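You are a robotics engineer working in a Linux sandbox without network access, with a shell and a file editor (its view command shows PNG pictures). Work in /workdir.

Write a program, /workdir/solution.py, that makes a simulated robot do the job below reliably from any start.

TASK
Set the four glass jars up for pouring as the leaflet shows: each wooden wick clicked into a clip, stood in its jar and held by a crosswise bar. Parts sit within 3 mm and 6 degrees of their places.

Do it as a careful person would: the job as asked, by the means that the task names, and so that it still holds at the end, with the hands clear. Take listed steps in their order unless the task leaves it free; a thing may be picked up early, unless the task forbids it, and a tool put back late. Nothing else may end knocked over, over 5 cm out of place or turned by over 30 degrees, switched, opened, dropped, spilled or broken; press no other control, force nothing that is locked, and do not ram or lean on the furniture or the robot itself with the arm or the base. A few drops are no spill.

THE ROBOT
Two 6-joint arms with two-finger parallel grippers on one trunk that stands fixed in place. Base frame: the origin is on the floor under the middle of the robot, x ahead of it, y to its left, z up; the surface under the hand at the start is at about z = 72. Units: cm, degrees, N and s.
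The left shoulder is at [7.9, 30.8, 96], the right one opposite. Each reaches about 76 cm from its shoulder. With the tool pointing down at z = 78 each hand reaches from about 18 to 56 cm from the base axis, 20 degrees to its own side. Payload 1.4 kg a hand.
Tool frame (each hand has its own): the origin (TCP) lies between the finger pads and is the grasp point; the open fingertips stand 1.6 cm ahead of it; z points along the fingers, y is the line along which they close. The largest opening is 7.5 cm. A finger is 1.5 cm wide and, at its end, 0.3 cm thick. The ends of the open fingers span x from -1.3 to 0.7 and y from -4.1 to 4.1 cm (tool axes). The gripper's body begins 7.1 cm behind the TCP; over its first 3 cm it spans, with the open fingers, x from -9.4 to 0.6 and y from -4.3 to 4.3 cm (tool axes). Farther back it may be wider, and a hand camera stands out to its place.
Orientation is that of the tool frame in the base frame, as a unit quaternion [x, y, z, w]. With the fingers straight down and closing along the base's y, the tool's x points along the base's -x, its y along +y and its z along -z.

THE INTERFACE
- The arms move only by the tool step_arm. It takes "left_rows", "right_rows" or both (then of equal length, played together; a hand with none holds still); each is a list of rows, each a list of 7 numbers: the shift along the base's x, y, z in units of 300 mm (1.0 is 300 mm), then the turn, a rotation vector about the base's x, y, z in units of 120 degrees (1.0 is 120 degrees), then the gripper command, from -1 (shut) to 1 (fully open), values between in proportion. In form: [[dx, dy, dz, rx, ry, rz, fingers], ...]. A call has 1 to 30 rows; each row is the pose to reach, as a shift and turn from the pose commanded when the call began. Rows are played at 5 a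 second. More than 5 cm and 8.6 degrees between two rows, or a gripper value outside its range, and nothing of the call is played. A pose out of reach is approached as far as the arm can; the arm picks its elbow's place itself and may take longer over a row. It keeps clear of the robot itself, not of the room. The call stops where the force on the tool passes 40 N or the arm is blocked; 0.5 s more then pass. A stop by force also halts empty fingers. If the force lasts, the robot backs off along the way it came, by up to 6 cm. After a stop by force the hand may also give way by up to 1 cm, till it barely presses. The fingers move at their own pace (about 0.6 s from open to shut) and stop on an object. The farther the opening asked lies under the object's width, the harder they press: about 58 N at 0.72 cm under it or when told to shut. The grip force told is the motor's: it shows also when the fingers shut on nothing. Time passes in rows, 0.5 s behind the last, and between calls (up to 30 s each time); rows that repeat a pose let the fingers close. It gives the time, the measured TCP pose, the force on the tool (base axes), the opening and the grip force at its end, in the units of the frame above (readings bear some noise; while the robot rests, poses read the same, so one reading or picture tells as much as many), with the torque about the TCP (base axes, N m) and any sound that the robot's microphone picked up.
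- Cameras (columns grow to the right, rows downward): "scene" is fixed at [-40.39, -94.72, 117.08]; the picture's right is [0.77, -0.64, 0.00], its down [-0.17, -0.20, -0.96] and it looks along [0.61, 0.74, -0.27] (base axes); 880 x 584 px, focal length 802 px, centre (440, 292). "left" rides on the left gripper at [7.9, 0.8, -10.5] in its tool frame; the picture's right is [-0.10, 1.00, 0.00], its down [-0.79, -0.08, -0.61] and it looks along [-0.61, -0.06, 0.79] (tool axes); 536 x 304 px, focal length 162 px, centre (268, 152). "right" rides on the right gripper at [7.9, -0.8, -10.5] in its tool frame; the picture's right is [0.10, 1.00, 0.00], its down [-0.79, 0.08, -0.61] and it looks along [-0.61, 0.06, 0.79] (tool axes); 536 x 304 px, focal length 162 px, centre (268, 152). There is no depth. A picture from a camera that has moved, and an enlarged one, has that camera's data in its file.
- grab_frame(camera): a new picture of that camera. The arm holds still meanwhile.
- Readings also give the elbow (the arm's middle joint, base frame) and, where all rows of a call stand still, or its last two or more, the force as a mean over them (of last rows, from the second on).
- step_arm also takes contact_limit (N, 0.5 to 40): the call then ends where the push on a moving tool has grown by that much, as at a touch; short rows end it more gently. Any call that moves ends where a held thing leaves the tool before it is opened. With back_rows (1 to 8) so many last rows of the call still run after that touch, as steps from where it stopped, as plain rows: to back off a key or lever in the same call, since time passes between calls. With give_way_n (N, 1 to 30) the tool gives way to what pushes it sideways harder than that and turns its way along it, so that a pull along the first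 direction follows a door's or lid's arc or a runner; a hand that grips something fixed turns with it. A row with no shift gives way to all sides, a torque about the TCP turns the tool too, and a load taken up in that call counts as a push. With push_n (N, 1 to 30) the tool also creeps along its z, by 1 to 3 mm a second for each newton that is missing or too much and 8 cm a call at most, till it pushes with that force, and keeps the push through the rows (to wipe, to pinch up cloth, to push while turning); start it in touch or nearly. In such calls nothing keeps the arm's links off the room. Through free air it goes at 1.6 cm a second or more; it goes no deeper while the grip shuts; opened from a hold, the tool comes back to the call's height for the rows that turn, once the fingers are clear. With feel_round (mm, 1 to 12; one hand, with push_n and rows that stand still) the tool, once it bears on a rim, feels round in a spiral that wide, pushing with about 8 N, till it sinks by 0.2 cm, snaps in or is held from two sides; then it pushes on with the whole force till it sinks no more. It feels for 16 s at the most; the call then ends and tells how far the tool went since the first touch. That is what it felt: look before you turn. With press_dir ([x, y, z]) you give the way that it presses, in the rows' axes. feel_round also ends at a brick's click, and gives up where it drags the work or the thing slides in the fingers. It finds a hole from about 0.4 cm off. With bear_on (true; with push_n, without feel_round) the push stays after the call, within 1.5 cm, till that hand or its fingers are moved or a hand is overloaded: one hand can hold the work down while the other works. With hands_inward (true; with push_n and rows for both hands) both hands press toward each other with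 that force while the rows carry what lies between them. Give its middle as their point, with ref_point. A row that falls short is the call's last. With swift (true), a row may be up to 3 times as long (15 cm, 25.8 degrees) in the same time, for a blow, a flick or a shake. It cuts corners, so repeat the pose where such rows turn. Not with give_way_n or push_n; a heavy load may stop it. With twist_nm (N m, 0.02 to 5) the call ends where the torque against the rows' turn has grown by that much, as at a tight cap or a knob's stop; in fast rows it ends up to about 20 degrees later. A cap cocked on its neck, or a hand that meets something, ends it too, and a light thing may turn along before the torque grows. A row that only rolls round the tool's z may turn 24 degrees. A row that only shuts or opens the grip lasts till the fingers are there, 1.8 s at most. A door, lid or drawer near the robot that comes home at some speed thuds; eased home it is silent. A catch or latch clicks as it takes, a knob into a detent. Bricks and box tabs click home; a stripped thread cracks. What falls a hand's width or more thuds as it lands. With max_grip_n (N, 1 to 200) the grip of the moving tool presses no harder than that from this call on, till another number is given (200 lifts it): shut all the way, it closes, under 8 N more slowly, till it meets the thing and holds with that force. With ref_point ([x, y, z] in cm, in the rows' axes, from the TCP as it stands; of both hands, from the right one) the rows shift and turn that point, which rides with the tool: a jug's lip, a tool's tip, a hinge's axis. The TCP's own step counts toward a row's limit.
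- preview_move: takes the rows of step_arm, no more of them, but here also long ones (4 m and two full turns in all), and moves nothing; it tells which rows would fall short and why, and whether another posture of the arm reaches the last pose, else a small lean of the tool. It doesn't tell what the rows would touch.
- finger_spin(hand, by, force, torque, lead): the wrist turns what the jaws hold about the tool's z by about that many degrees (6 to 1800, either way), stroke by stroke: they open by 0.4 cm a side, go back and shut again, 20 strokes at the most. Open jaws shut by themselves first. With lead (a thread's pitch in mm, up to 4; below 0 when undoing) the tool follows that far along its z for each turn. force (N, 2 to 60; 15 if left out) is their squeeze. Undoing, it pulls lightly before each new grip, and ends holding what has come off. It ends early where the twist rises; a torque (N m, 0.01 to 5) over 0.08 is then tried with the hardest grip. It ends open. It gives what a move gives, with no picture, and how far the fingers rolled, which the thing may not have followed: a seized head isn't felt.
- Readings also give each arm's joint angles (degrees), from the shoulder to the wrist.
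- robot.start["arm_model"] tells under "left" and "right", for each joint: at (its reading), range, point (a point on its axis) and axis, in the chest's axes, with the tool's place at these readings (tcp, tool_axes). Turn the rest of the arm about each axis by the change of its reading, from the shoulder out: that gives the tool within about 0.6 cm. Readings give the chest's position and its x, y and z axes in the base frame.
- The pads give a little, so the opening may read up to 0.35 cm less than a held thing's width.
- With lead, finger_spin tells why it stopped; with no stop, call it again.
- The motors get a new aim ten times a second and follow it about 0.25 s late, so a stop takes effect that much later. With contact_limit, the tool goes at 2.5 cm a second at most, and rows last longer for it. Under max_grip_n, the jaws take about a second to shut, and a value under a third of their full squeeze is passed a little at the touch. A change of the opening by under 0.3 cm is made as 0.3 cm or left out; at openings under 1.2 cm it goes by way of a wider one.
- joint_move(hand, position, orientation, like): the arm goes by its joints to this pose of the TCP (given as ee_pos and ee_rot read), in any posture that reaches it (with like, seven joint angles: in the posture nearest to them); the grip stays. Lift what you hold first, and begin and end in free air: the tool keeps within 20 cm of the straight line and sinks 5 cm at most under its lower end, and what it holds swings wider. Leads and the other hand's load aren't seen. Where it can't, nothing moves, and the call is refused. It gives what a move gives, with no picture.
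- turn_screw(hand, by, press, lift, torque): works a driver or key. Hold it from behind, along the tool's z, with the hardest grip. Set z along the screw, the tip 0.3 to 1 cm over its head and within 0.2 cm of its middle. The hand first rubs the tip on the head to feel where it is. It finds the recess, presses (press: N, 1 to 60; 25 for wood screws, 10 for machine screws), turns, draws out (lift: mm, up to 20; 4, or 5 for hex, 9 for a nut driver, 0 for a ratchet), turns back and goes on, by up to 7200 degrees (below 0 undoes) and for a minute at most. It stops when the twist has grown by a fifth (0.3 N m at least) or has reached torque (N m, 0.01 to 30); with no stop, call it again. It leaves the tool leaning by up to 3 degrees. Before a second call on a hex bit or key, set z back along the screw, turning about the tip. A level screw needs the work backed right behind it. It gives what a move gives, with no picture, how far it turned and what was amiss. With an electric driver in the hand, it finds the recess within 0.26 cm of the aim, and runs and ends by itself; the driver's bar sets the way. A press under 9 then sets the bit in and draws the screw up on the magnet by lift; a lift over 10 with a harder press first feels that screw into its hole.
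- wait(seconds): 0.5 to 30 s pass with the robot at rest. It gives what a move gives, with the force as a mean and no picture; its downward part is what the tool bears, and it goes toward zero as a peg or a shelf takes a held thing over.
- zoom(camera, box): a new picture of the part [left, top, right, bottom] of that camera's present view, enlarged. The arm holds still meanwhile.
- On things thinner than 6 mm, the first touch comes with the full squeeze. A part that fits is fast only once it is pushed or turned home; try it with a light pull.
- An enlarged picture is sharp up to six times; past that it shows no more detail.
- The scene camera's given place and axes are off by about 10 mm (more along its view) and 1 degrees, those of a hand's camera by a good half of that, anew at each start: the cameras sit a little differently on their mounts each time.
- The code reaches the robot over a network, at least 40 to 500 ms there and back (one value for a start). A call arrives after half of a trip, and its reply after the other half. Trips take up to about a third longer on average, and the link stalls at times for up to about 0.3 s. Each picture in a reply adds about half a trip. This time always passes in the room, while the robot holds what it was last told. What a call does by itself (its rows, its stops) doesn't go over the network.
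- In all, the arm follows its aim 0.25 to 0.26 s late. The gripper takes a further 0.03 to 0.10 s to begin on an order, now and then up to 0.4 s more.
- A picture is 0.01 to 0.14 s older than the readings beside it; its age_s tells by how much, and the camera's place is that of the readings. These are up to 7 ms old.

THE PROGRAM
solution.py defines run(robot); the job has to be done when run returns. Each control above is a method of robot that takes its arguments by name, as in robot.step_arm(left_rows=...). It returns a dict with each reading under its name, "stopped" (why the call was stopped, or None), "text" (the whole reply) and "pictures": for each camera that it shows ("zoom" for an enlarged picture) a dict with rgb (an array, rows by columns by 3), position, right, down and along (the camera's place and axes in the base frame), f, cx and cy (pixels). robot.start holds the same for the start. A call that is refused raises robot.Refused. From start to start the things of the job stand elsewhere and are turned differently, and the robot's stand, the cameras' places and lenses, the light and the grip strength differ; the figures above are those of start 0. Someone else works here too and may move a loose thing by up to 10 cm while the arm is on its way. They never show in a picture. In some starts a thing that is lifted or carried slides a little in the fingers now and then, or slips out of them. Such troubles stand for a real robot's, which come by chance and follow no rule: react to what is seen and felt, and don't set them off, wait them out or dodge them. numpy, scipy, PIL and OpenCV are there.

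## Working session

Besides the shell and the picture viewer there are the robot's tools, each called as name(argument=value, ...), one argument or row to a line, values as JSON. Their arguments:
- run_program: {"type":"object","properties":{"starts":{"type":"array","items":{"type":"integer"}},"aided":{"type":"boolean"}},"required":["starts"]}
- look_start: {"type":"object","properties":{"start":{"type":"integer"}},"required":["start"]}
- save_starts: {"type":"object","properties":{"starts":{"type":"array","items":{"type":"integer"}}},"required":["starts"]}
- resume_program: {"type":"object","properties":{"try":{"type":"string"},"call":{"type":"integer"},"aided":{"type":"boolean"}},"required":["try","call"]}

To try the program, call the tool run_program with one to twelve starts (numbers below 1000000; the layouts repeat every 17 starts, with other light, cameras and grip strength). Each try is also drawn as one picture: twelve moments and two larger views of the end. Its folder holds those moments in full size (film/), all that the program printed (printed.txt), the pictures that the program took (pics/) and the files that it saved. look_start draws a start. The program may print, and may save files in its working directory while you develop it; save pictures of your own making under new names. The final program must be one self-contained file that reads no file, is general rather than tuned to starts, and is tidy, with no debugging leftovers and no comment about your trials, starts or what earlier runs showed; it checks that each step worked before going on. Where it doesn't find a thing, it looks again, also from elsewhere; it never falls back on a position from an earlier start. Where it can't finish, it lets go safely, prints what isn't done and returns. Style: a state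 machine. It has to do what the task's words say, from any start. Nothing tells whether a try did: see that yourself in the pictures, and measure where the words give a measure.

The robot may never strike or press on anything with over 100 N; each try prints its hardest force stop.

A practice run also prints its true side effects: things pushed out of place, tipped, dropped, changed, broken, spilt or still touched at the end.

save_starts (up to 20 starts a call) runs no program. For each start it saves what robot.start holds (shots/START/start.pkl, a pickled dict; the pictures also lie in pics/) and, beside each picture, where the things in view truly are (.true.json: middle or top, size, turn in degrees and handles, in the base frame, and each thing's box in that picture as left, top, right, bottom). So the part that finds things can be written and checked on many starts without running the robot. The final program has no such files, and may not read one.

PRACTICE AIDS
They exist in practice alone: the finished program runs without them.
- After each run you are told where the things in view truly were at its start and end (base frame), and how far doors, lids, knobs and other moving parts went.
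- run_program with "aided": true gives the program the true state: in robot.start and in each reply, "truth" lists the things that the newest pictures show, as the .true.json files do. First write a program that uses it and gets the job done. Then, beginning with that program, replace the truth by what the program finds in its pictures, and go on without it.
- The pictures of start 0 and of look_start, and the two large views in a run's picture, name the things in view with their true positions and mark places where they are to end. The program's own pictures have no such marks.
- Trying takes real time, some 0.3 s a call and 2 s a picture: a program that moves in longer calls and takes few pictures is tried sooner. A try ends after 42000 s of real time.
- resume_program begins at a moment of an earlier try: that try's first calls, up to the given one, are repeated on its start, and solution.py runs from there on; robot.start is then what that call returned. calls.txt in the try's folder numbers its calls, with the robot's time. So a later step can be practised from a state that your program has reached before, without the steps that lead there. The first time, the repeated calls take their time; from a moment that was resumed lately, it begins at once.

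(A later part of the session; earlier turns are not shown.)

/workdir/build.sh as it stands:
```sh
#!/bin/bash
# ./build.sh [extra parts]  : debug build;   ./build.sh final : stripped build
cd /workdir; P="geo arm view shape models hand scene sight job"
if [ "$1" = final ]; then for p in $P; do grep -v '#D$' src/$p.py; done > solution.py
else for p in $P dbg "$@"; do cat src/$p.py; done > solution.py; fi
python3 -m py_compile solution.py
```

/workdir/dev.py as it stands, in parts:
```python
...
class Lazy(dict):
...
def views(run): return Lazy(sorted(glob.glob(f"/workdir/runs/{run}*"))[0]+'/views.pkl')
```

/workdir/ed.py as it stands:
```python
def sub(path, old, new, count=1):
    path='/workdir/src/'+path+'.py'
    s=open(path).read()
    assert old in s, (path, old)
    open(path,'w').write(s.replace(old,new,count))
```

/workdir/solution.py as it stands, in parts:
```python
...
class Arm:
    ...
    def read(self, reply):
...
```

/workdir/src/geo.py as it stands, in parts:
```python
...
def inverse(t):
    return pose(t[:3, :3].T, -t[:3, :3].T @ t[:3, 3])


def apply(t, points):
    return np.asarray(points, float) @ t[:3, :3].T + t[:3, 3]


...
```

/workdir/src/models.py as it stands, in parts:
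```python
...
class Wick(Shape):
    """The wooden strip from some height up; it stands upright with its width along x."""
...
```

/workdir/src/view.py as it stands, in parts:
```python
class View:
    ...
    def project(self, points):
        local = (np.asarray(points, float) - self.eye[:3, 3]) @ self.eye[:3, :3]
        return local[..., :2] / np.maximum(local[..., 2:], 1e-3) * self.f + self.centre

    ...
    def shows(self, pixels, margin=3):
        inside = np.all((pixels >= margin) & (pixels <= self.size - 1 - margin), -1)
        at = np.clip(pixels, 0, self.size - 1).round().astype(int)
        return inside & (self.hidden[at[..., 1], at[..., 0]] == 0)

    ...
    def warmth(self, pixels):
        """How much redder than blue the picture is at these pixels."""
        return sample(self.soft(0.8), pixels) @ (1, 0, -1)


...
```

```bash
cd /workdir && sed -n 788,870p runs/038_start92/dbg.txt | grep -v "  miss\|  trim" | cut -c1-190; cat dm.py; sed -n 1374,1420p runs/038_start92/dbg.txt | grep -v "  miss\|  trim" | cut -c1-190
```

```text
[254 c514] chosen 3 right wick 4.46 [ 53.98 -27.23  72.8    0.     0.    -0.14] lean 28.0
[254 c514] == pull 638.3
[254 c514] travel right [ 53.98 -27.23  85.5   -0.07 -26.9   -0.14] height 87.0 q [ 4. 30. 96. 22. 92.  7.]
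[255 c516] anchor right mat 0.66 157 [-0.43  0.75  0.26  0.57 -0.39 -0.09] fix [ 0.31 -0.8  -1.08  4.47  0.28 -2.96]
[256 c518] anchor right mat 0.63 160 [ 0.04  0.27 -0.02  0.    0.21  0.29] fix [-0.13 -0.05 -0.82  4.04 -0.13 -2.6 ]
[257 c520] anchor right mat 0.63 161 [-0.11  0.03  0.07 -0.18 -0.32 -0.03] fix [-0.08  0.22 -0.84  4.24 -0.3  -2.85]
[258 c521] anchor right mat 0.64 160 [ 0.   -0.    0.01  0.01  0.07 -0.01] fix [-0.2   0.25 -0.77  3.94 -0.1  -2.92]
[258 c521] steer 0.11 [ 0.11 -0.  ]
[259 c523] anchor right mat 0.64 162 [-0.02 -0.   -0.01 -0.04 -0.08 -0.05] fix [-0.19  0.25 -0.77  4.   -0.11 -2.91]
[259 c523] steer 0.07 [-0.07 -0.01]
[259 c523] grasp error [-0.11  0.02  0.41 -0.31 -0.37  0.01]
[260 c526] anchor right mat 0.66 158 [ 0.01 -0.02 -0.06  0.27  0.03  0.06] fix [-0.22  0.25 -0.78  3.93 -0.04 -2.89]
[260 c526] == deliver 654.6
[261 c527] load wick 0.76 103 [ 0.01  0.04 -0.    0.26 -0.02  0.6 ] in hand [ 0.14  0.04  0.39 -0.51  0.36 -0.41] width 0.02
[262 c528] clip on wick 0.22 [ 0.02  0.02  0.27 -1.27 -0.06  2.32]
[263 c529] load wick 0.76 103 [-0.01  0.   -0.01 -0.    0.03  0.  ] in hand [ 0.15  0.04  0.39 -0.51  0.38 -0.41] width 0.02
[263 c529] == click 654.6
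[263 c529] travel right [ 49.57 -31.71  84.81 -27.07  -3.06 -82.94] height 87.81 q [  3.  36.  86.  52. 119.  88.]
[264 c531] anchor right mat 0.46 51 [-0.07  0.06  0.38 -0.15 -0.01 -0.39] fix [-0.21  0.23 -0.84  3.94 -0.31 -2.8 ]
[265 c532] anchor right jig 0.0 0 [ 0. -0.  0. -0.  0. -0.] fix [-0.21  0.23 -0.84  3.94 -0.31 -2.8 ]
[265 c533]   flatten 0.68 0.6 [ 49.7  -31.81  71.71   0.47   0.23 -80.42] [ 49.67 -31.65  72.     0.05   0.02 -80.29]
[266 c533] find clip 0.68 202 [ 0.12  0.01 -0.29  0.51  0.21  2.05] at [ 49.7  -31.81  71.71   0.47   0.23 -80.42]
[267 c534] tip -0.89 15.0 -15.0
[268 c535] load wick 0.61 115 [ 0.03 -0.02  0.01 -0.09  0.02 -0.27] in hand [ 0.55  0.07  1.21 -0.36  0.3  -0.19] width 0.02
[268 c537]   flatten 0.65 0.51 [ 49.72 -31.98  71.63   0.14   0.19 -80.63] [ 49.67 -31.75  72.    -0.01  -0.01 -80.25]
[269 c537] find clip 0.65 169 [ 0.02 -0.17 -0.08 -0.33 -0.04 -0.21] at [ 49.72 -31.98  71.63   0.14   0.19 -80.63]
[269 c537] steer 0.29 [0.15 0.24]
[269 c540]   flatten 0.65 0.49 [ 49.76 -32.06  71.59   0.05   0.17 -80.8 ] [ 49.71 -31.81  72.    -0.    -0.07 -80.36]
[270 c540] find clip 0.65 176 [ 0.04 -0.08 -0.04 -0.1  -0.02 -0.16] at [ 49.76 -32.06  71.59   0.05   0.17 -80.8 ]
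[270 c540] steer 0.01 [0.   0.01]
[270 c542]   flatten 0.64 0.43 [ 49.74 -32.07  71.57   0.03   0.28 -80.87] [ 49.69 -31.79  72.     0.01  -0.1  -80.52]
[271 c542] find clip 0.64 155 [-0.02 -0.01 -0.02 -0.01  0.11 -0.07] at [ 49.74 -32.07  71.57   0.03   0.28 -80.87]
[271 c542] funnel [-0.07  0.05  1.05]
[271 c543]   flatten 0.64 0.44 [ 49.74 -32.07  71.57  -0.02   0.3  -80.89] [ 49.69 -31.79  72.     0.01  -0.11 -80.58]
[272 c543] find clip 0.64 155 [ 0.   -0.   -0.   -0.05  0.02 -0.02] at [ 49.74 -32.07  71.57  -0.02   0.3  -80.89]
[272 c543] steer 0.12 [-0.02  0.12]
[272 c545]   flatten 0.64 0.46 [ 49.76 -32.08  71.59   0.05   0.22 -80.85] [ 49.71 -31.82  72.    -0.01   0.03 -80.46]
[273 c545] find clip 0.64 163 [ 0.02 -0.01  0.02  0.07 -0.08  0.04] at [ 49.76 -32.08  71.59   0.05   0.22 -80.85]
[273 c545] steer 0.03 [ 0.   -0.03]
[274 c547] find clip 0.66 162 [-0.08  0.02 -0.2   1.84  0.33  0.27] at [ 49.68 -32.05  71.39   1.89   0.55 -80.58]
[274 c547] slit [-0.03 -0.4   0.32]
[274 c547] slit grounded [ 0.07 -0.39  0.2 ] seen None
[274 c549]   flatten 0.64 0.48 [ 49.76 -32.    71.56   0.01   0.12 -80.73] [ 49.7  -31.74  72.     0.01  -0.07 -80.36]
[275 c549] find clip 0.64 175 [ 0.07  0.05  0.17 -1.88 -0.43 -0.16] at [ 49.76 -32.    71.56   0.01   0.12 -80.73]
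[275 c549] steer 0.06 [ 0.05 -0.04]
[275 c551]   flatten 0.63 0.43 [ 49.71 -32.03  71.55   0.02   0.27 -80.87] [ 49.66 -31.74  72.     0.01  -0.1  -80.49]
[276 c551] find clip 0.63 155 [-0.05 -0.02 -0.    0.02  0.15 -0.14] at [ 49.71 -32.03  71.55   0.02   0.27 -80.87]
[276 c551] funnel [0.05 0.09 1.06]
[276 c552]   flatten 0.63 0.43 [ 49.71 -32.01  71.57   0.04   0.27 -80.78] [ 49.65 -31.74  72.    -0.01  -0.04 -80.42]
[277 c552] find clip 0.63 155 [-0.01  0.01  0.02  0.02 -0.    0.09] at [ 49.71 -32.01  71.57   0.04   0.27 -80.78]
[277 c552] steer 0.03 [ 0.   -0.03]
[278 c554] find clip 0.66 160 [-0.01  0.04 -0.17  0.15 -0.03  0.1 ] at [ 49.7  -31.97  71.4    0.19   0.23 -80.68]
[278 c554] slit [ 0.02 -0.38  0.18]
[278 c554] slit grounded [ 0.   -0.38  0.2 ] seen None
[278 c556]   flatten 0.66 0.48 [ 49.73 -32.1   71.56  -0.06   0.24 -80.63] [ 49.67 -31.83  72.     0.01  -0.08 -80.07]
[279 c556] find clip 0.66 173 [ 0.03 -0.13  0.17 -0.25  0.01  0.05] at [ 49.73 -32.1   71.56  -0.06   0.24 -80.63]
[279 c556] steer 0.09 [-0.08 -0.03]
[279 c558]   flatten 0.66 0.42 [ 49.74 -31.99  71.55  -0.02   0.23 -80.72] [ 49.69 -31.7   72.     0.01  -0.11 -80.29]
[280 c558] find clip 0.66 147 [ 0.01  0.11 -0.01  0.04 -0.01 -0.09] at [ 49.74 -31.99  71.55  -0.02   0.23 -80.72]
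[280 c558] funnel [-0.03  0.05  0.89]
[280 c559]   flatten 0.63 0.42 [ 49.74 -31.99  71.55  -0.02   0.29 -80.75] [ 49.68 -31.7   72.     0.    -0.12 -80.34]
[281 c559] find clip 0.63 149 [-0.   -0.   -0.01  0.    0.06 -0.04] at [ 49.74 -31.99  71.55  -0.02   0.29 -80.75]
[281 c559] steer 0.07 [-0.01  0.07]
[281 c561]   flatten 0.66 0.42 [ 49.66 -31.98  71.42   0.09   0.26 -80.6 ] [ 49.57 -31.6   72.     0.02  -0.17 -79.92]
[282 c561] find clip 0.66 148 [-0.08  0.01 -0.13  0.11 -0.03  0.15] at [ 49.66 -31.98  71.42   0.09   0.26 -80.6 ]
[282 c561] slit [-0.06 -0.31  0.2 ]
[282 c561] slit grounded [-0.06 -0.31  0.2 ] seen None
import sys,glob,cv2,numpy as np
# dm.py run first last [cols] : montage of debug pictures
d=glob.glob(f'/workdir/runs/{sys.argv[1]}*')[0]; ns=[]
for a in sys.argv[2].split(','):
    p=[int(x) for x in a.split('-')]; ns+=list(range(p[0],p[-1]+1))
cols=int(sys.argv[3]) if len(sys.argv)>3 else 3
ims=[cv2.imread(f'{d}/d{n:03d}.jpg') for n in ns]; ims=[cv2.resize(i,(536,304)) for i in ims if i is not None]
while len(ims)%cols: ims.append(np.zeros_like(ims[0]))
cv2.imwrite('/workdir/v/m.jpg',np.vstack([np.hstack(ims[i:i+cols]) for i in range(0,len(ims),cols)]),[1,90])
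[422 c852] pressed 28  [-1.7  1.6 25. ] [-0.01  1.23  0.1  -0.01  0.56 -0.25]
[422 c856]   flatten 0.43 0.35 [ 41.66 -32.54  71.67   2.03   6.85  99.23] [ 41.73 -32.73  72.    -0.05  -0.14  99.46]
[423 c856] find clip 0.43 177 [-0.62 -0.1   0.06  1.09  6.43  0.23] at [ 41.66 -32.54  71.67   2.03   6.85  99.23]
[423 c856] TROUBLE a clip is not where it was
[423 c856] == recover 1021.1
[424 c859] load wick 0.49 110 [-0.01  0.02  0.01  0.07 -0.05 -0.59] in hand [ 0.66  0.02  0.44 -0.15  0.36  0.08] width 0.02
[424 c859] == resume 1025.3
[424 c859] == search 1025.3
[424 c859] travel right [ 37.24 -31.74  95.53   0.    -9.95   0.  ] height 87.1 q [ -4.   6. 102.  58.  89.  -1.]
[425 c861] anchor right mat 0.57 258 [-0.2  -0.17  0.21  0.1   0.03 -0.09] fix [-0.04  0.47 -0.15  3.67 -0.06 -2.72]
[425 c862]   flatten 0.33 0.32 [ 55.09 -26.96  72.79   1.29   0.22   5.06] [ 55.07 -27.04  72.8    0.12   0.03   8.68]
[426 c862] find wick 0.33 0 [ 1.09  0.19 -0.    0.12  0.02  8.82] at [ 55.07 -27.04  72.8    0.12   0.03   8.68]
[431 c867] survey centre [ 42.28 -32.45  72.  ]
[431 c867]   flatten 0.59 0.6 [ 41.75 -32.47  72.34   1.67   1.23 101.8 ] [ 41.91 -32.48  72.     0.02   0.03 100.44]
[431 c867]   flatten 0.59 0.59 [ 41.75 -32.47  72.33   1.74   1.26 101.85] [ 41.91 -32.48  72.     0.02   0.03 100.41]
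[431 c867]   flatten 0.59 0.59 [ 41.75 -32.47  72.34   1.7    1.24 101.85] [ 41.91 -32.48  72.     0.01   0.03 100.46]
[431 c867]   flatten 0.59 0.59 [ 41.75 -32.47  72.34   1.64   1.22 101.84] [ 41.91 -32.48  72.     0.01   0.03 100.46]
[431 c867]   flatten 0.5 0.45 [ 42.45 -32.39  72.27  -0.87   1.93  97.12] [ 42.6  -32.38  72.    -0.01   0.06  97.62]
[431 c867]   flatten 0.48 0.45 [ 42.45 -32.39  72.27  -0.78   1.93  97.21] [ 42.6  -32.38  72.    -0.01   0.06  97.62]
[431 c867] scan clip 0.65 [ 42.19 -32.5   71.34   0.05   1.43 100.3 ]
[432 c867] == resume 1030.9
[432 c867] == deliver 1030.9
[433 c868] load wick 0.53 111 [ 0.03  0.02  0.01 -0.01 -0.09 -0.09] in hand [ 0.63  0.04  0.44 -0.13  0.27  0.17] width 0.02
[434 c869] clip on wick 0.24 [ 0.31  0.06  0.11  0.06  0.17 -0.54]
[435 c870] load wick 0.51 111 [0.   0.01 0.01 0.12 0.   0.03] in hand [ 0.63  0.06  0.43 -0.25  0.28  0.16] width 0.02
[435 c870] == click 1030.9
[435 c870] travel right [ 42.23 -32.8   84.41 -26.75  -4.61 -79.52] height 84.41 q [  1.  21. 112.  39. 118.  82.]
[436 c872] anchor right mat 0.63 76 [-0.15  0.25 -0.3  -0.08 -0.   -0.04] fix [-0.24  0.3   0.05  3.7  -0.13 -2.61]
[436 c873]   flatten 0.65 0.65 [ 41.93 -32.31  72.04  -0.96  -0.09 -80.59] [ 41.94 -32.32  72.    -0.05   0.01 -80.58]
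[437 c873] find clip 0.65 0 [-0.25  0.17  0.66 -0.12 -1.42 -0.89] at [ 41.94 -32.32  72.    -0.05   0.01 -80.58]
[438 c874] tip 2.41 15.0 0.0
[439 c875] load wick 0.5 109 [-0.01 -0.02  0.01 -0.08  0.06  0.29] in hand [ 0.6   0.05  0.43 -0.32  0.21 -0.14] width 0.02
[439 c877]   flatten 0.65 0.63 [ 41.91 -32.3   72.09  -0.3   -0.04 -80.68] [ 41.93 -32.35  72.    -0.11  -0.03 -80.67]
[440 c877] find clip 0.65 0 [-0.01 -0.02  0.   -0.06 -0.04 -0.09] at [ 41.93 -32.35  72.    -0.11  -0.03 -80.67]
[440 c877] steer 0.06 [0.05 0.04]
[440 c879]   flatten 0.66 0.65 [ 41.9  -32.32  72.06  -0.31   0.09 -80.77] [ 41.91 -32.36  72.    -0.13   0.05 -80.78]
[441 c879] find clip 0.66 0 [-0.02 -0.01 -0.   -0.02  0.08 -0.11] at [ 41.91 -32.36  72.    -0.13   0.05 -80.78]
[441 c879] funnel [-0.   -0.08  0.88]
[441 c880]   flatten 0.65 0.65 [ 41.89 -32.32  72.07  -0.26   0.13 -80.83] [ 41.9  -32.36  72.    -0.13   0.06 -80.8 ]
[442 c880] find clip 0.65 0 [-0.01  0.   -0.    0.    0.01 -0.02] at [ 41.9  -32.36  72.    -0.13   0.06 -80.8 ]
[442 c880] steer 0.05 [-0.01  0.05]
```

```bash
cd /workdir && python dm.py 038_start92 260,263,264,267,268,270,274,278,376,377,422,423 3; grep -n "clip" runs/038_start92/printed.txt | head; sed -n 1420,1500p runs/038_start92/dbg.txt | grep -v "  miss\|  trim\|flatten" | cut -c1-190
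```

```text
4:a clip is not where it was
[442 c880] steer 0.05 [-0.01  0.05]
[443 c882] find clip 0.71 0 [-0.66 -0.12 -0.    0.05  0.05 -0.98] at [ 41.24 -32.47  72.    -0.07   0.11 -81.77]
[443 c882] slit [-0.17 -0.01 -0.11]
[443 c882] slit grounded [-0.4  -0.02  0.2 ] seen 0.03
[443 c884] REPLY step_arm None ['heard: snap'] ["right joints allow a turn about the tool's z of", 'heard']
[443 c884] pressed 12 snap [-1.7 -0.5 13.4] [-0.02  0.48  0.13 -0.3  -0.28 -0.07]
[443 c888] == deliver 1057.5
[444 c889] load clipped wick 0.67 258 [-0.    0.06  0.01  0.13  0.16 -0.26] in hand [ 0.34  0.04  0.22 -0.07  0.36  0.03] width 0.02
[445 c890] clip on clipped wick 0.57 [-0.   -0.03 -0.01  0.59  0.13 -0.43]
[446 c891] load clipped wick 0.67 258 [-0.    0.01  0.01  0.01 -0.    0.03] in hand [ 0.34  0.04  0.21 -0.09  0.37  0.01] width 0.02
[446 c891] seating 0.15
[446 c891] == install 1057.5
[446 c891] travel right [ 49.58  -0.63  90.69  -0.18 -27.23  -0.18] height 91.96 q [ 36.  42.  66.  45. 106.  35.]
[447 c893] anchor right jig 0.69 245 [ 0.5  -1.09 -0.6  -0.86  0.46  0.34] fix [-0.39  0.55 -0.24  3.72 -0.05 -2.58]
[448 c894] load clipped wick 0.65 260 [-0.04  0.01  0.03  0.29  0.24  0.33] in hand [ 0.36  0.04  0.16 -0.5   0.6  -0.15] width 0.02
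[449 c896] anchor right jig 0.7 263 [ 0.02  0.01 -0.05  0.07 -0.07 -0.02] fix [ 0.1  -0.55 -0.84  4.46  0.18 -3.09]
[449 c896] steer 0.13 [-0.09 -0.09]
[450 c898] anchor right jig 0.7 270 [-0.06 -0.09  0.   -0.19 -0.2  -0.19] fix [ 0.13 -0.54 -0.89  4.37  0.18 -3.07]
[450 c898] steer 0.31 [-0.19 -0.24]
[451 c903] anchor right jig 0.71 260 [ 0.03 -0.   -0.06  0.    0.17  0.09] fix [ 0.06 -0.63 -0.89  4.36  0.51 -3.01]
[451 c903] steer 0.11 [ 0.11 -0.01]
[452 c908] anchor right jig 0.71 260 [-0.01  0.01  0.03 -0.02 -0.09 -0.  ] fix [ 0.09 -0.63 -0.95  4.48  0.37 -3.05]
[452 c908] steer 0.12 [0.11 0.06]
[453 c910] anchor right jig 0.69 277 [ 0.03 -0.07  0.19  0.11 -0.14 -0.11] fix [ 0.08 -0.62 -0.92  4.41  0.43 -3.08]
[454 c911] load clipped wick 0.6 259 [ 0.03 -0.    0.01  0.41  0.02 -0.25] in hand [ 0.33  0.04  0.17 -0.74  0.63  0.27] width 0.02
[454 c911] landed [ 0.15  0.07  0.17  0.3  -0.32 -0.44] [-3.4 -2.2  3.6]
[454 c911] grounded [0.28 0.08]
[455 c913] anchor right jig 0.71 282 [-0.02 -0.05 -0.17 -0.05  0.11  0.02] fix [ 0.11 -0.7  -0.73  4.27  0.49 -2.97]
[455 c913] steer 0.04 [ 0.   -0.04]
[456 c915] anchor right jig 0.7 282 [ 0.02  0.05  0.19  0.   -0.1  -0.01] fix [ 0.09 -0.74 -0.9   4.38  0.45 -2.98]
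[457 c916] load clipped wick 0.6 260 [-0.03 -0.01  0.04 -0.03  0.1   0.01] in hand [ 0.3   0.04  0.34 -0.72  0.73  0.25] width 0.02
[457 c916] landed [-0.01 -0.03  0.05  0.    0.32 -0.07] [-2.1 -1.2  3.2]
[457 c916] grounded [ 0.02 -0.03]
[457 c919] == inspect 1096.4
[457 c919] travel right [ 49.51  -6.04  88.25  -0.97 -27.2    0.18] height 88.25 q [ 32.  35.  82.  35. 105.  32.]
[458 c921] anchor right jig 0.66 241 [-0.11  0.13  0.01 -0.08 -0.02 -0.26] fix [ 0.11 -0.69 -0.71  4.3   0.51 -2.99]
[459 c922] find clipped wick 0.59 0 [-0.05  0.03 -0.13 -0.17 -0.6  -1.64] at [49.5  -0.63 73.55 -0.13 -0.44 -1.99]
[459 c922] RESULT clipped wick 3 [ 0.07 -0.02 -0.  ] 0.46 -1.81 True
[459 c922] == choose 1098.5
[459 c922] chosen 0 left bar 1.49 [39.1  -8.96 72.38 -5.83 -0.03 94.16] lean 12.0
[459 c922] == fetch 1098.5
[459 c922] travel right [ 27. -42.  98.   0.   0. -30.] height 88.24 q [-30.  -2. 104.  73.  89.   3.]
[459 c923] travel left [ 39.09  -8.09  79.06 -17.52  -0.88 -85.76] height 79.06 q [ 49.  55.  67.  42.  78. -36.]
[460 c925] anchor left mat 0.66 199 [ 0.22  0.58 -0.27  0.8  -0.23 -0.11] fix [-0.02  0.85 -0.27  2.49  0.63  0.34]
[461 c926] find bar 0.8 155 [-0.01 -0.14  0.06 -1.19 -0.81 -0.11] at [39.09 -9.1  72.44 -7.01 -0.82 93.97]
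[462 c928] find bar 0.8 128 [-0.12 -0.16  0.07  0.05  0.33 -0.25] at [38.97 -9.25 72.52 -6.96 -0.46 93.76]
[463 c930] find bar 0.78 127 [-0.02 -0.04 -0.01  0.06  0.09 -0.02] at [38.94 -9.29 72.5  -6.9  -0.37 93.75]
[463 c930] steer 0.06 [0.06 0.01]
[463 c930] grasp error [ 0.06  0.01  0.04 -0.07  0.06  0.37]
[463 c932] == deliver 1119.7
[464 c933] load bar 0.71 85 [-0.    0.05  0.03  0.79  0.03  0.07] in hand [ 0.05  0.   -0.01 -0.05  0.86 -0.06] width 2.12
[464 c933] seating 0.0
[464 c933] == install 1119.7
[464 c933] travel left [ 49.36  29.49  87.71  -0.09 -12.75  -0.25] height 88.75 q [ 2. 33. 84. 47. 89.  2.]
```

View /workdir/v/m.jpg

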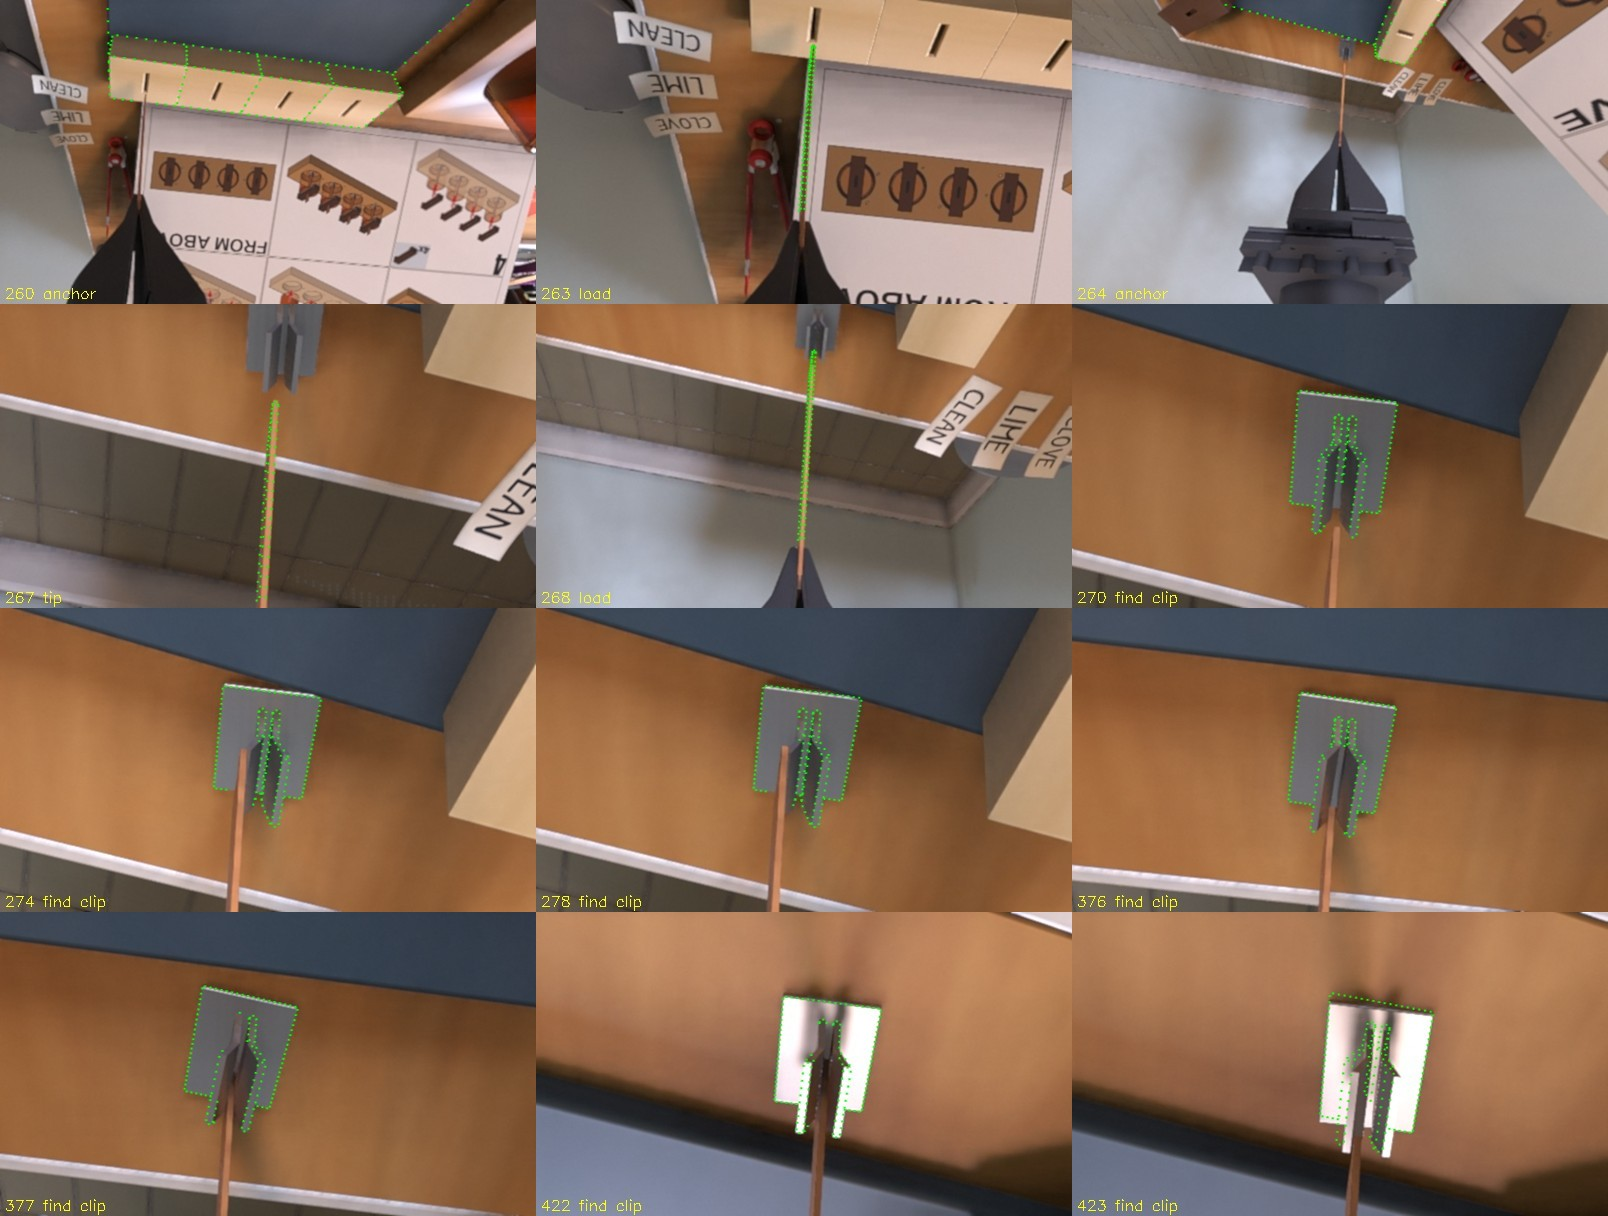

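```bash
cd /workdir && cat src/dbg.py && cat > an_tip.py <<'EOF'
from dev import *
def tip(view,carried,offs):
    zs=np.arange(4.0,-2.6,-0.03)
    edge = Wick.HALF * np.sign(apply(inverse(carried), view.eye[:3, 3])[0])
    grid = np.stack(np.broadcast_arrays(edge, np.array(offs+[-0.07, 0, 0.07]), zs[:, None]), -1)
    pixels = view.project(apply(carried, grid))
    behind, middle = (part.max(1) for part in np.split(view.warmth(pixels), [len(offs)], 1))
    wood = np.median(middle[:60])
    votes = np.sign(middle - (behind + wood) / 2 + 0.08) * (view.shows(pixels).all(1) & (behind < wood - 0.25))
    end = 1 + np.cumsum(votes).argmax()
    ok=votes[:end][-15:].sum() > 12 and votes[end:][:15].sum() < -12
    return round(float(zs[min(end,len(zs)-1)]),2) if ok else None
n=0;lost=0
for r in sorted(glob.glob('runs/03[3-8]_*')):
    if not os.path.exists(r+'/views.pkl'): continue
    ns=[int(l[1:].split()[0]) for l in open(r+'/dbg.txt') if '] tip ' in l]
    if not ns: continue
    V=Lazy(r+'/views.pkl')
    for k in ns:
        for kk in (k,k-1):
            if kk in V:
                v,name,items=V[kk]
                if name=='tip': break
        else: continue
        P=items[0][-1] if isinstance(items[0],tuple) else items[0]
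        a,b=tip(v,P,[-.3,.3]),tip(v,P,[-.7,-.3,.3,.7])
        n+=1
        if (a is not None and abs(a)>.45) or (b is not None and abs(b)>.45): print(r,kk,a,b)
        lost+=(a is not None and b is None)
print(n,lost)
EOF
python an_tip.py
```

```text
import pickle
np.set_printoptions(precision=2,suppress=True,linewidth=200)
class DBG:
    n=0; calls=0; robot=None; f=None; clock=0
def deg(g): return np.r_[g[:3],np.degrees(g[3:])]
def pz(t): return np.r_[t[:3,3],np.degrees(np.cross(Z,t[:3,2])[:2]),heading(t)]
def note(*a):
    if DBG.f is None: DBG.f=open('dbg.txt','w')
    print('[%d c%d]'%(DBG.n,DBG.calls),*[round(float(x),2) if isinstance(x,(float,np.floating)) else x for x in a],file=DBG.f,flush=True)
def pack(view): return dict(rgb=view.rgb,eye=view.eye,f=view.f,centre=view.centre,hidden=view.hidden,told=view.told)
def show(name,view,*items,keep=True):
    DBG.n+=1; im=view.rgb[:,:,::-1].copy()
    for (shape,place),col in zip(items,[(0,255,0),(255,255,0),(0,255,255),(255,0,255)]*9):
        for u in traces(view,shape,place)[1]: cv2.circle(im,tuple(int(round(x*16)) for x in u),8,col,-1,cv2.LINE_AA,4)
    cv2.putText(im,'%d %s'%(DBG.n,name),(4,298),0,0.5,(0,255,255),1)
    cv2.imwrite('d%03d.jpg'%DBG.n,im,[1,90])
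    if keep:
        d=pack(view); d['rgb']=cv2.imencode('.png',view.rgb)[1]; d['hidden']=cv2.imencode('.png',view.hidden)[1]
        with open('views.pkl','ab') as f: pickle.dump((DBG.n,name,d,[(type(s).__name__,p) for s,p in items]),f)
class Spy:
    def __init__(s,robot): s.r=robot; s.start=robot.start; s.Refused=robot.Refused; s.calls=0; s.truth=robot.start.get('truth')
    def __getattr__(s,name):
        def call(**k):
            o=getattr(s.r,name)(**k); s.calls+=1; DBG.clock=o.get('clock',DBG.clock); DBG.calls=s.calls
            if o.get('truth'): s.truth=o['truth']
            odd=[l[:200] for l in o['text'].split('\n') if l.strip() and not l.startswith(('clock','left_','right_','chest','left joints','right joints'))]
            if o['stopped'] or (odd and name not in ('zoom','grab_frame')) or [l for l in odd if 'sound' in l or 'hear' in l]: note('REPLY',name,o['stopped'],odd,[k for k in o if not k.startswith(('clock','left_','right_','chest','text','stopped','pictures','truth'))])
            return o
        return call
runs/034_start58 268 -1.01 None
runs/036_start73 233 -0.92 None
runs/037_start86 254 -1.13 None
runs/038_start100 256 -0.56 None
runs/038_start92 267 -0.92 None
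runs/038_start92 307 -0.65 None
211 17
```

```bash
cd /workdir && python - <<'EOF'
import cv2,numpy as np
L=[('034_start58',268),('036_start73',233),('037_start86',254),('038_start100',256),('038_start92',267),('038_start92',307)]
ims=[cv2.imread(f'runs/{r}/d{n:03d}.jpg') for r,n in L]
ims=[cv2.resize(i[:,130:400],None,fx=2,fy=2,interpolation=cv2.INTER_CUBIC) for i in ims]
cv2.imwrite('v/m.jpg',np.vstack([np.hstack(ims[:3]),np.hstack(ims[3:])]),[1,92])
EOF
for a in "034_start58 268" "036_start73 233" "037_start86 254" "038_start100 256"; do set -- $a; echo $1; grep -A200 "^\[$2 c[0-9]*\] tip" runs/$1/dbg.txt | grep "tip\|slit\|funnel\|pressed\|TROUB" | head -9; done
```

```text
034_start58
[268 c540] tip -0.98 15.0 -15.0
[272 c548] funnel [0.08 0.14 0.99]
[274 c551] slit [ 0.02 -0.07 -0.06]
[274 c551] slit grounded [-0.19 -0.08  0.2 ] seen None
[277 c560] funnel [0.09 0.3  0.99]
[279 c564] funnel [0.05 0.22 1.08]
[282 c570] funnel [0.06 0.35 1.2 ]
[284 c574] funnel [0.03 0.25 1.18]
[286 c578] funnel [0.04 0.22 1.23]
036_start73
[233 c466] tip -0.89 15.0 -15.0
[237 c473] funnel [-0.14 -0.08  1.01]
[240 c478] slit [ 0.12  0.03 -0.46]
[240 c478] slit grounded [-0.39 -0.04  0.21] seen 0.32
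[243 c484] funnel [-0.06 -0.07  0.88]
[245 c487] slit [ 0.04 -0.05  0.18]
[245 c487] slit grounded [ 0.03 -0.05  0.2 ] seen 0.04
[245 c490] pressed 16 snap [-6.6 -1.6 17.3] [-0.03  0.69 -0.48  0.23  0.59  0.02]
037_start86
[254 c508] tip -1.1 15.0 -15.0
[258 c515] funnel [0.03 0.05 0.95]
[261 c520] slit [-0.13  0.03 -0.63]
[261 c520] slit grounded [-0.72 -0.01  0.2 ] seen 0.12
[264 c526] funnel [0.01 0.01 0.71]
[267 c533] slit [ 0.17 -0.01 -0.03]
[267 c533] slit grounded [-0.   -0.01  0.2 ] seen -0.0
[267 c535] pressed 12 snap [-1.5  0.6 14.3] [ 0.13  0.46  0.15 -0.5   0.29  0.13]
038_start100
[256 c516] tip -0.53 15.0 -15.0
[260 c523] funnel [0.03 0.19 0.95]
[262 c526] slit [-0.13 -0.01  0.07]
[262 c526] slit grounded [-0.24 -0.02  0.2 ] seen 0.08
[265 c532] funnel [-0.05  0.34  0.99]
[268 c538] funnel [0.17 0.05 0.94]
[270 c541] slit [ 0.06 -0.01 -0.16]
[270 c541] slit grounded [-0.26 -0.03  0.2 ] seen -0.25
[273 c550] funnel [0.14 0.03 1.  ]
```

View /workdir/v/m.jpg

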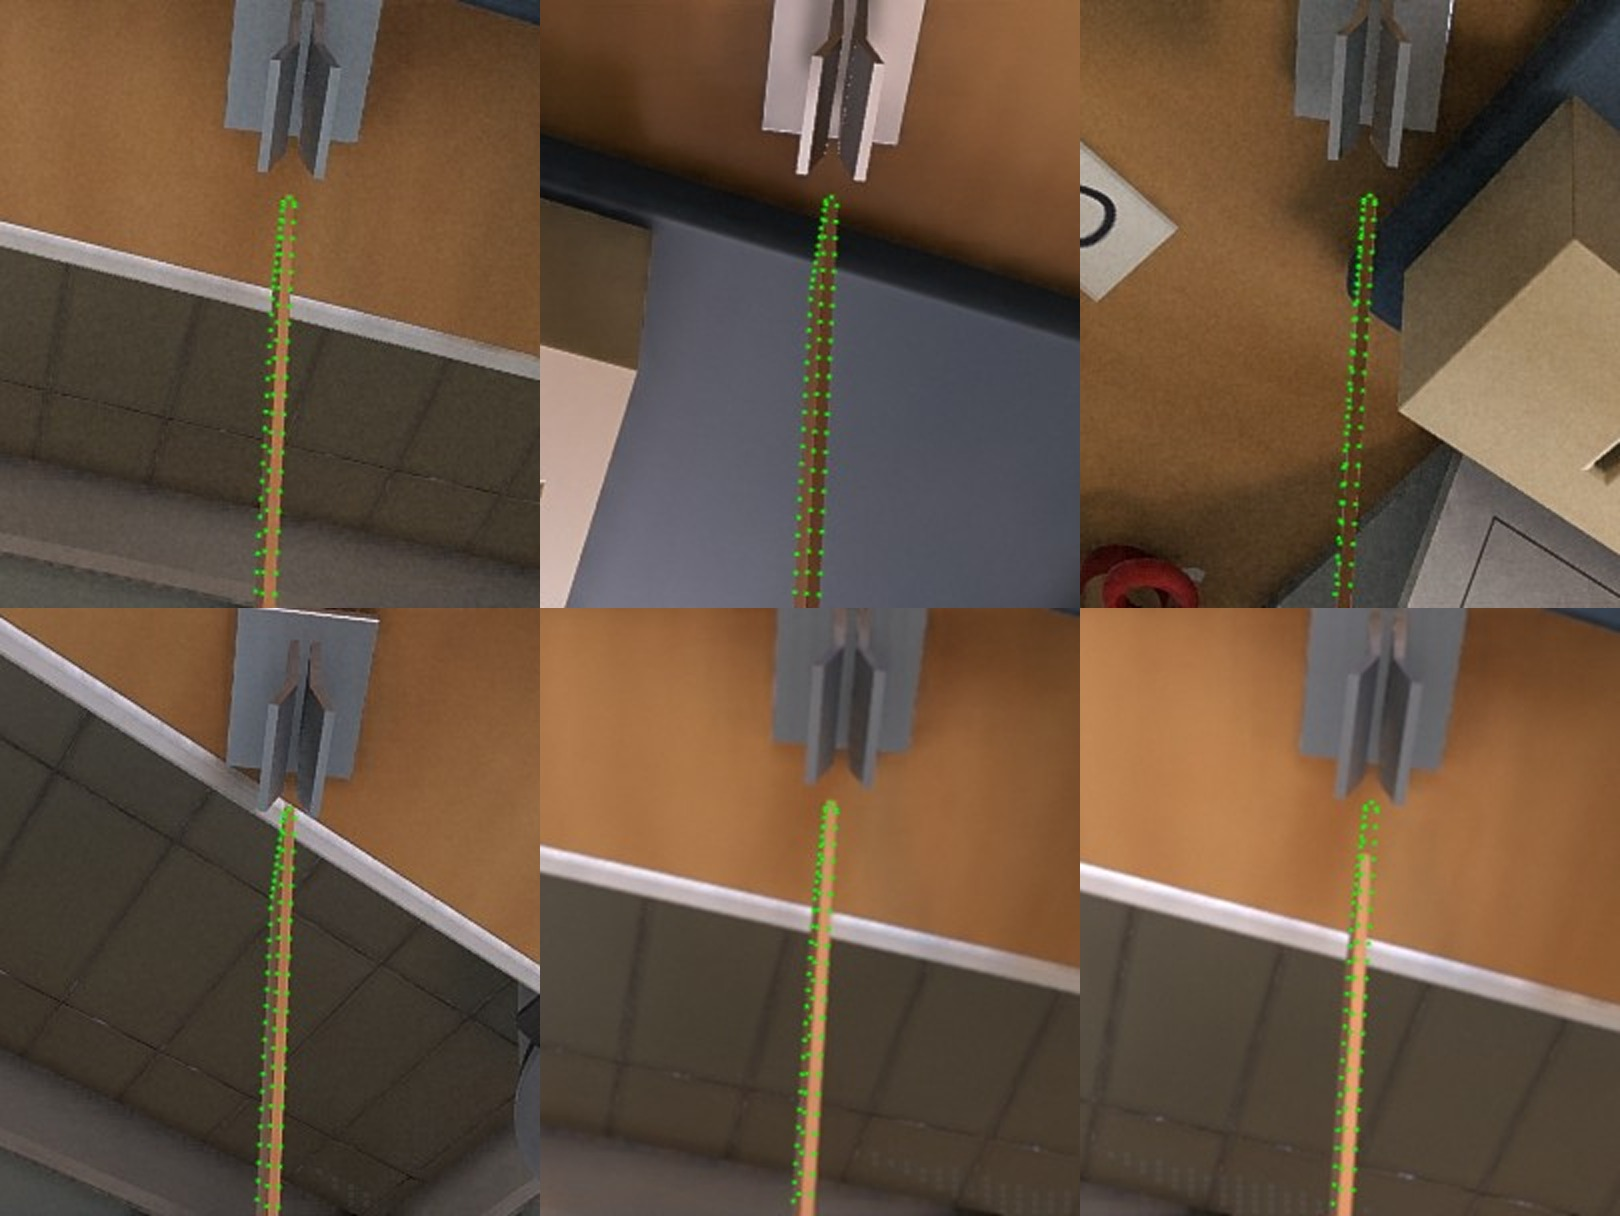

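```bash
cd /workdir && cat > /tmp/e.py <<'EOF'
from ed import sub
sub('sight','''        grid = np.stack(np.broadcast_arrays(edge, np.array([-0.3, 0.3, -0.07, 0, 0.07]), zs[:, None]), -1)
        pixels = view.project(apply(hand.carried, grid))
        behind, middle = (part.max(1) for part in np.split(view.warmth(pixels), [2], 1))
''','''        across = np.array([-0.7, -0.3, 0.3, 0.7, -0.07, 0, 0.07])
        pixels = view.project(apply(hand.carried, np.stack(np.broadcast_arrays(edge, across, zs[:, None]), -1)))
        behind, middle = (part.max(1) for part in np.split(view.warmth(pixels), [4], 1))
''')
EOF
python -c "import sys; sys.path.insert(0,'.'); exec(open('/tmp/e.py').read())" && ./build.sh && python -c "import ast;ast.parse(open('solution.py').read())" && df -h /workdir | tail -1 && du -sh runs
```

```text
/dev/vda        252G   18G   65G  22% /
16G	runs
```

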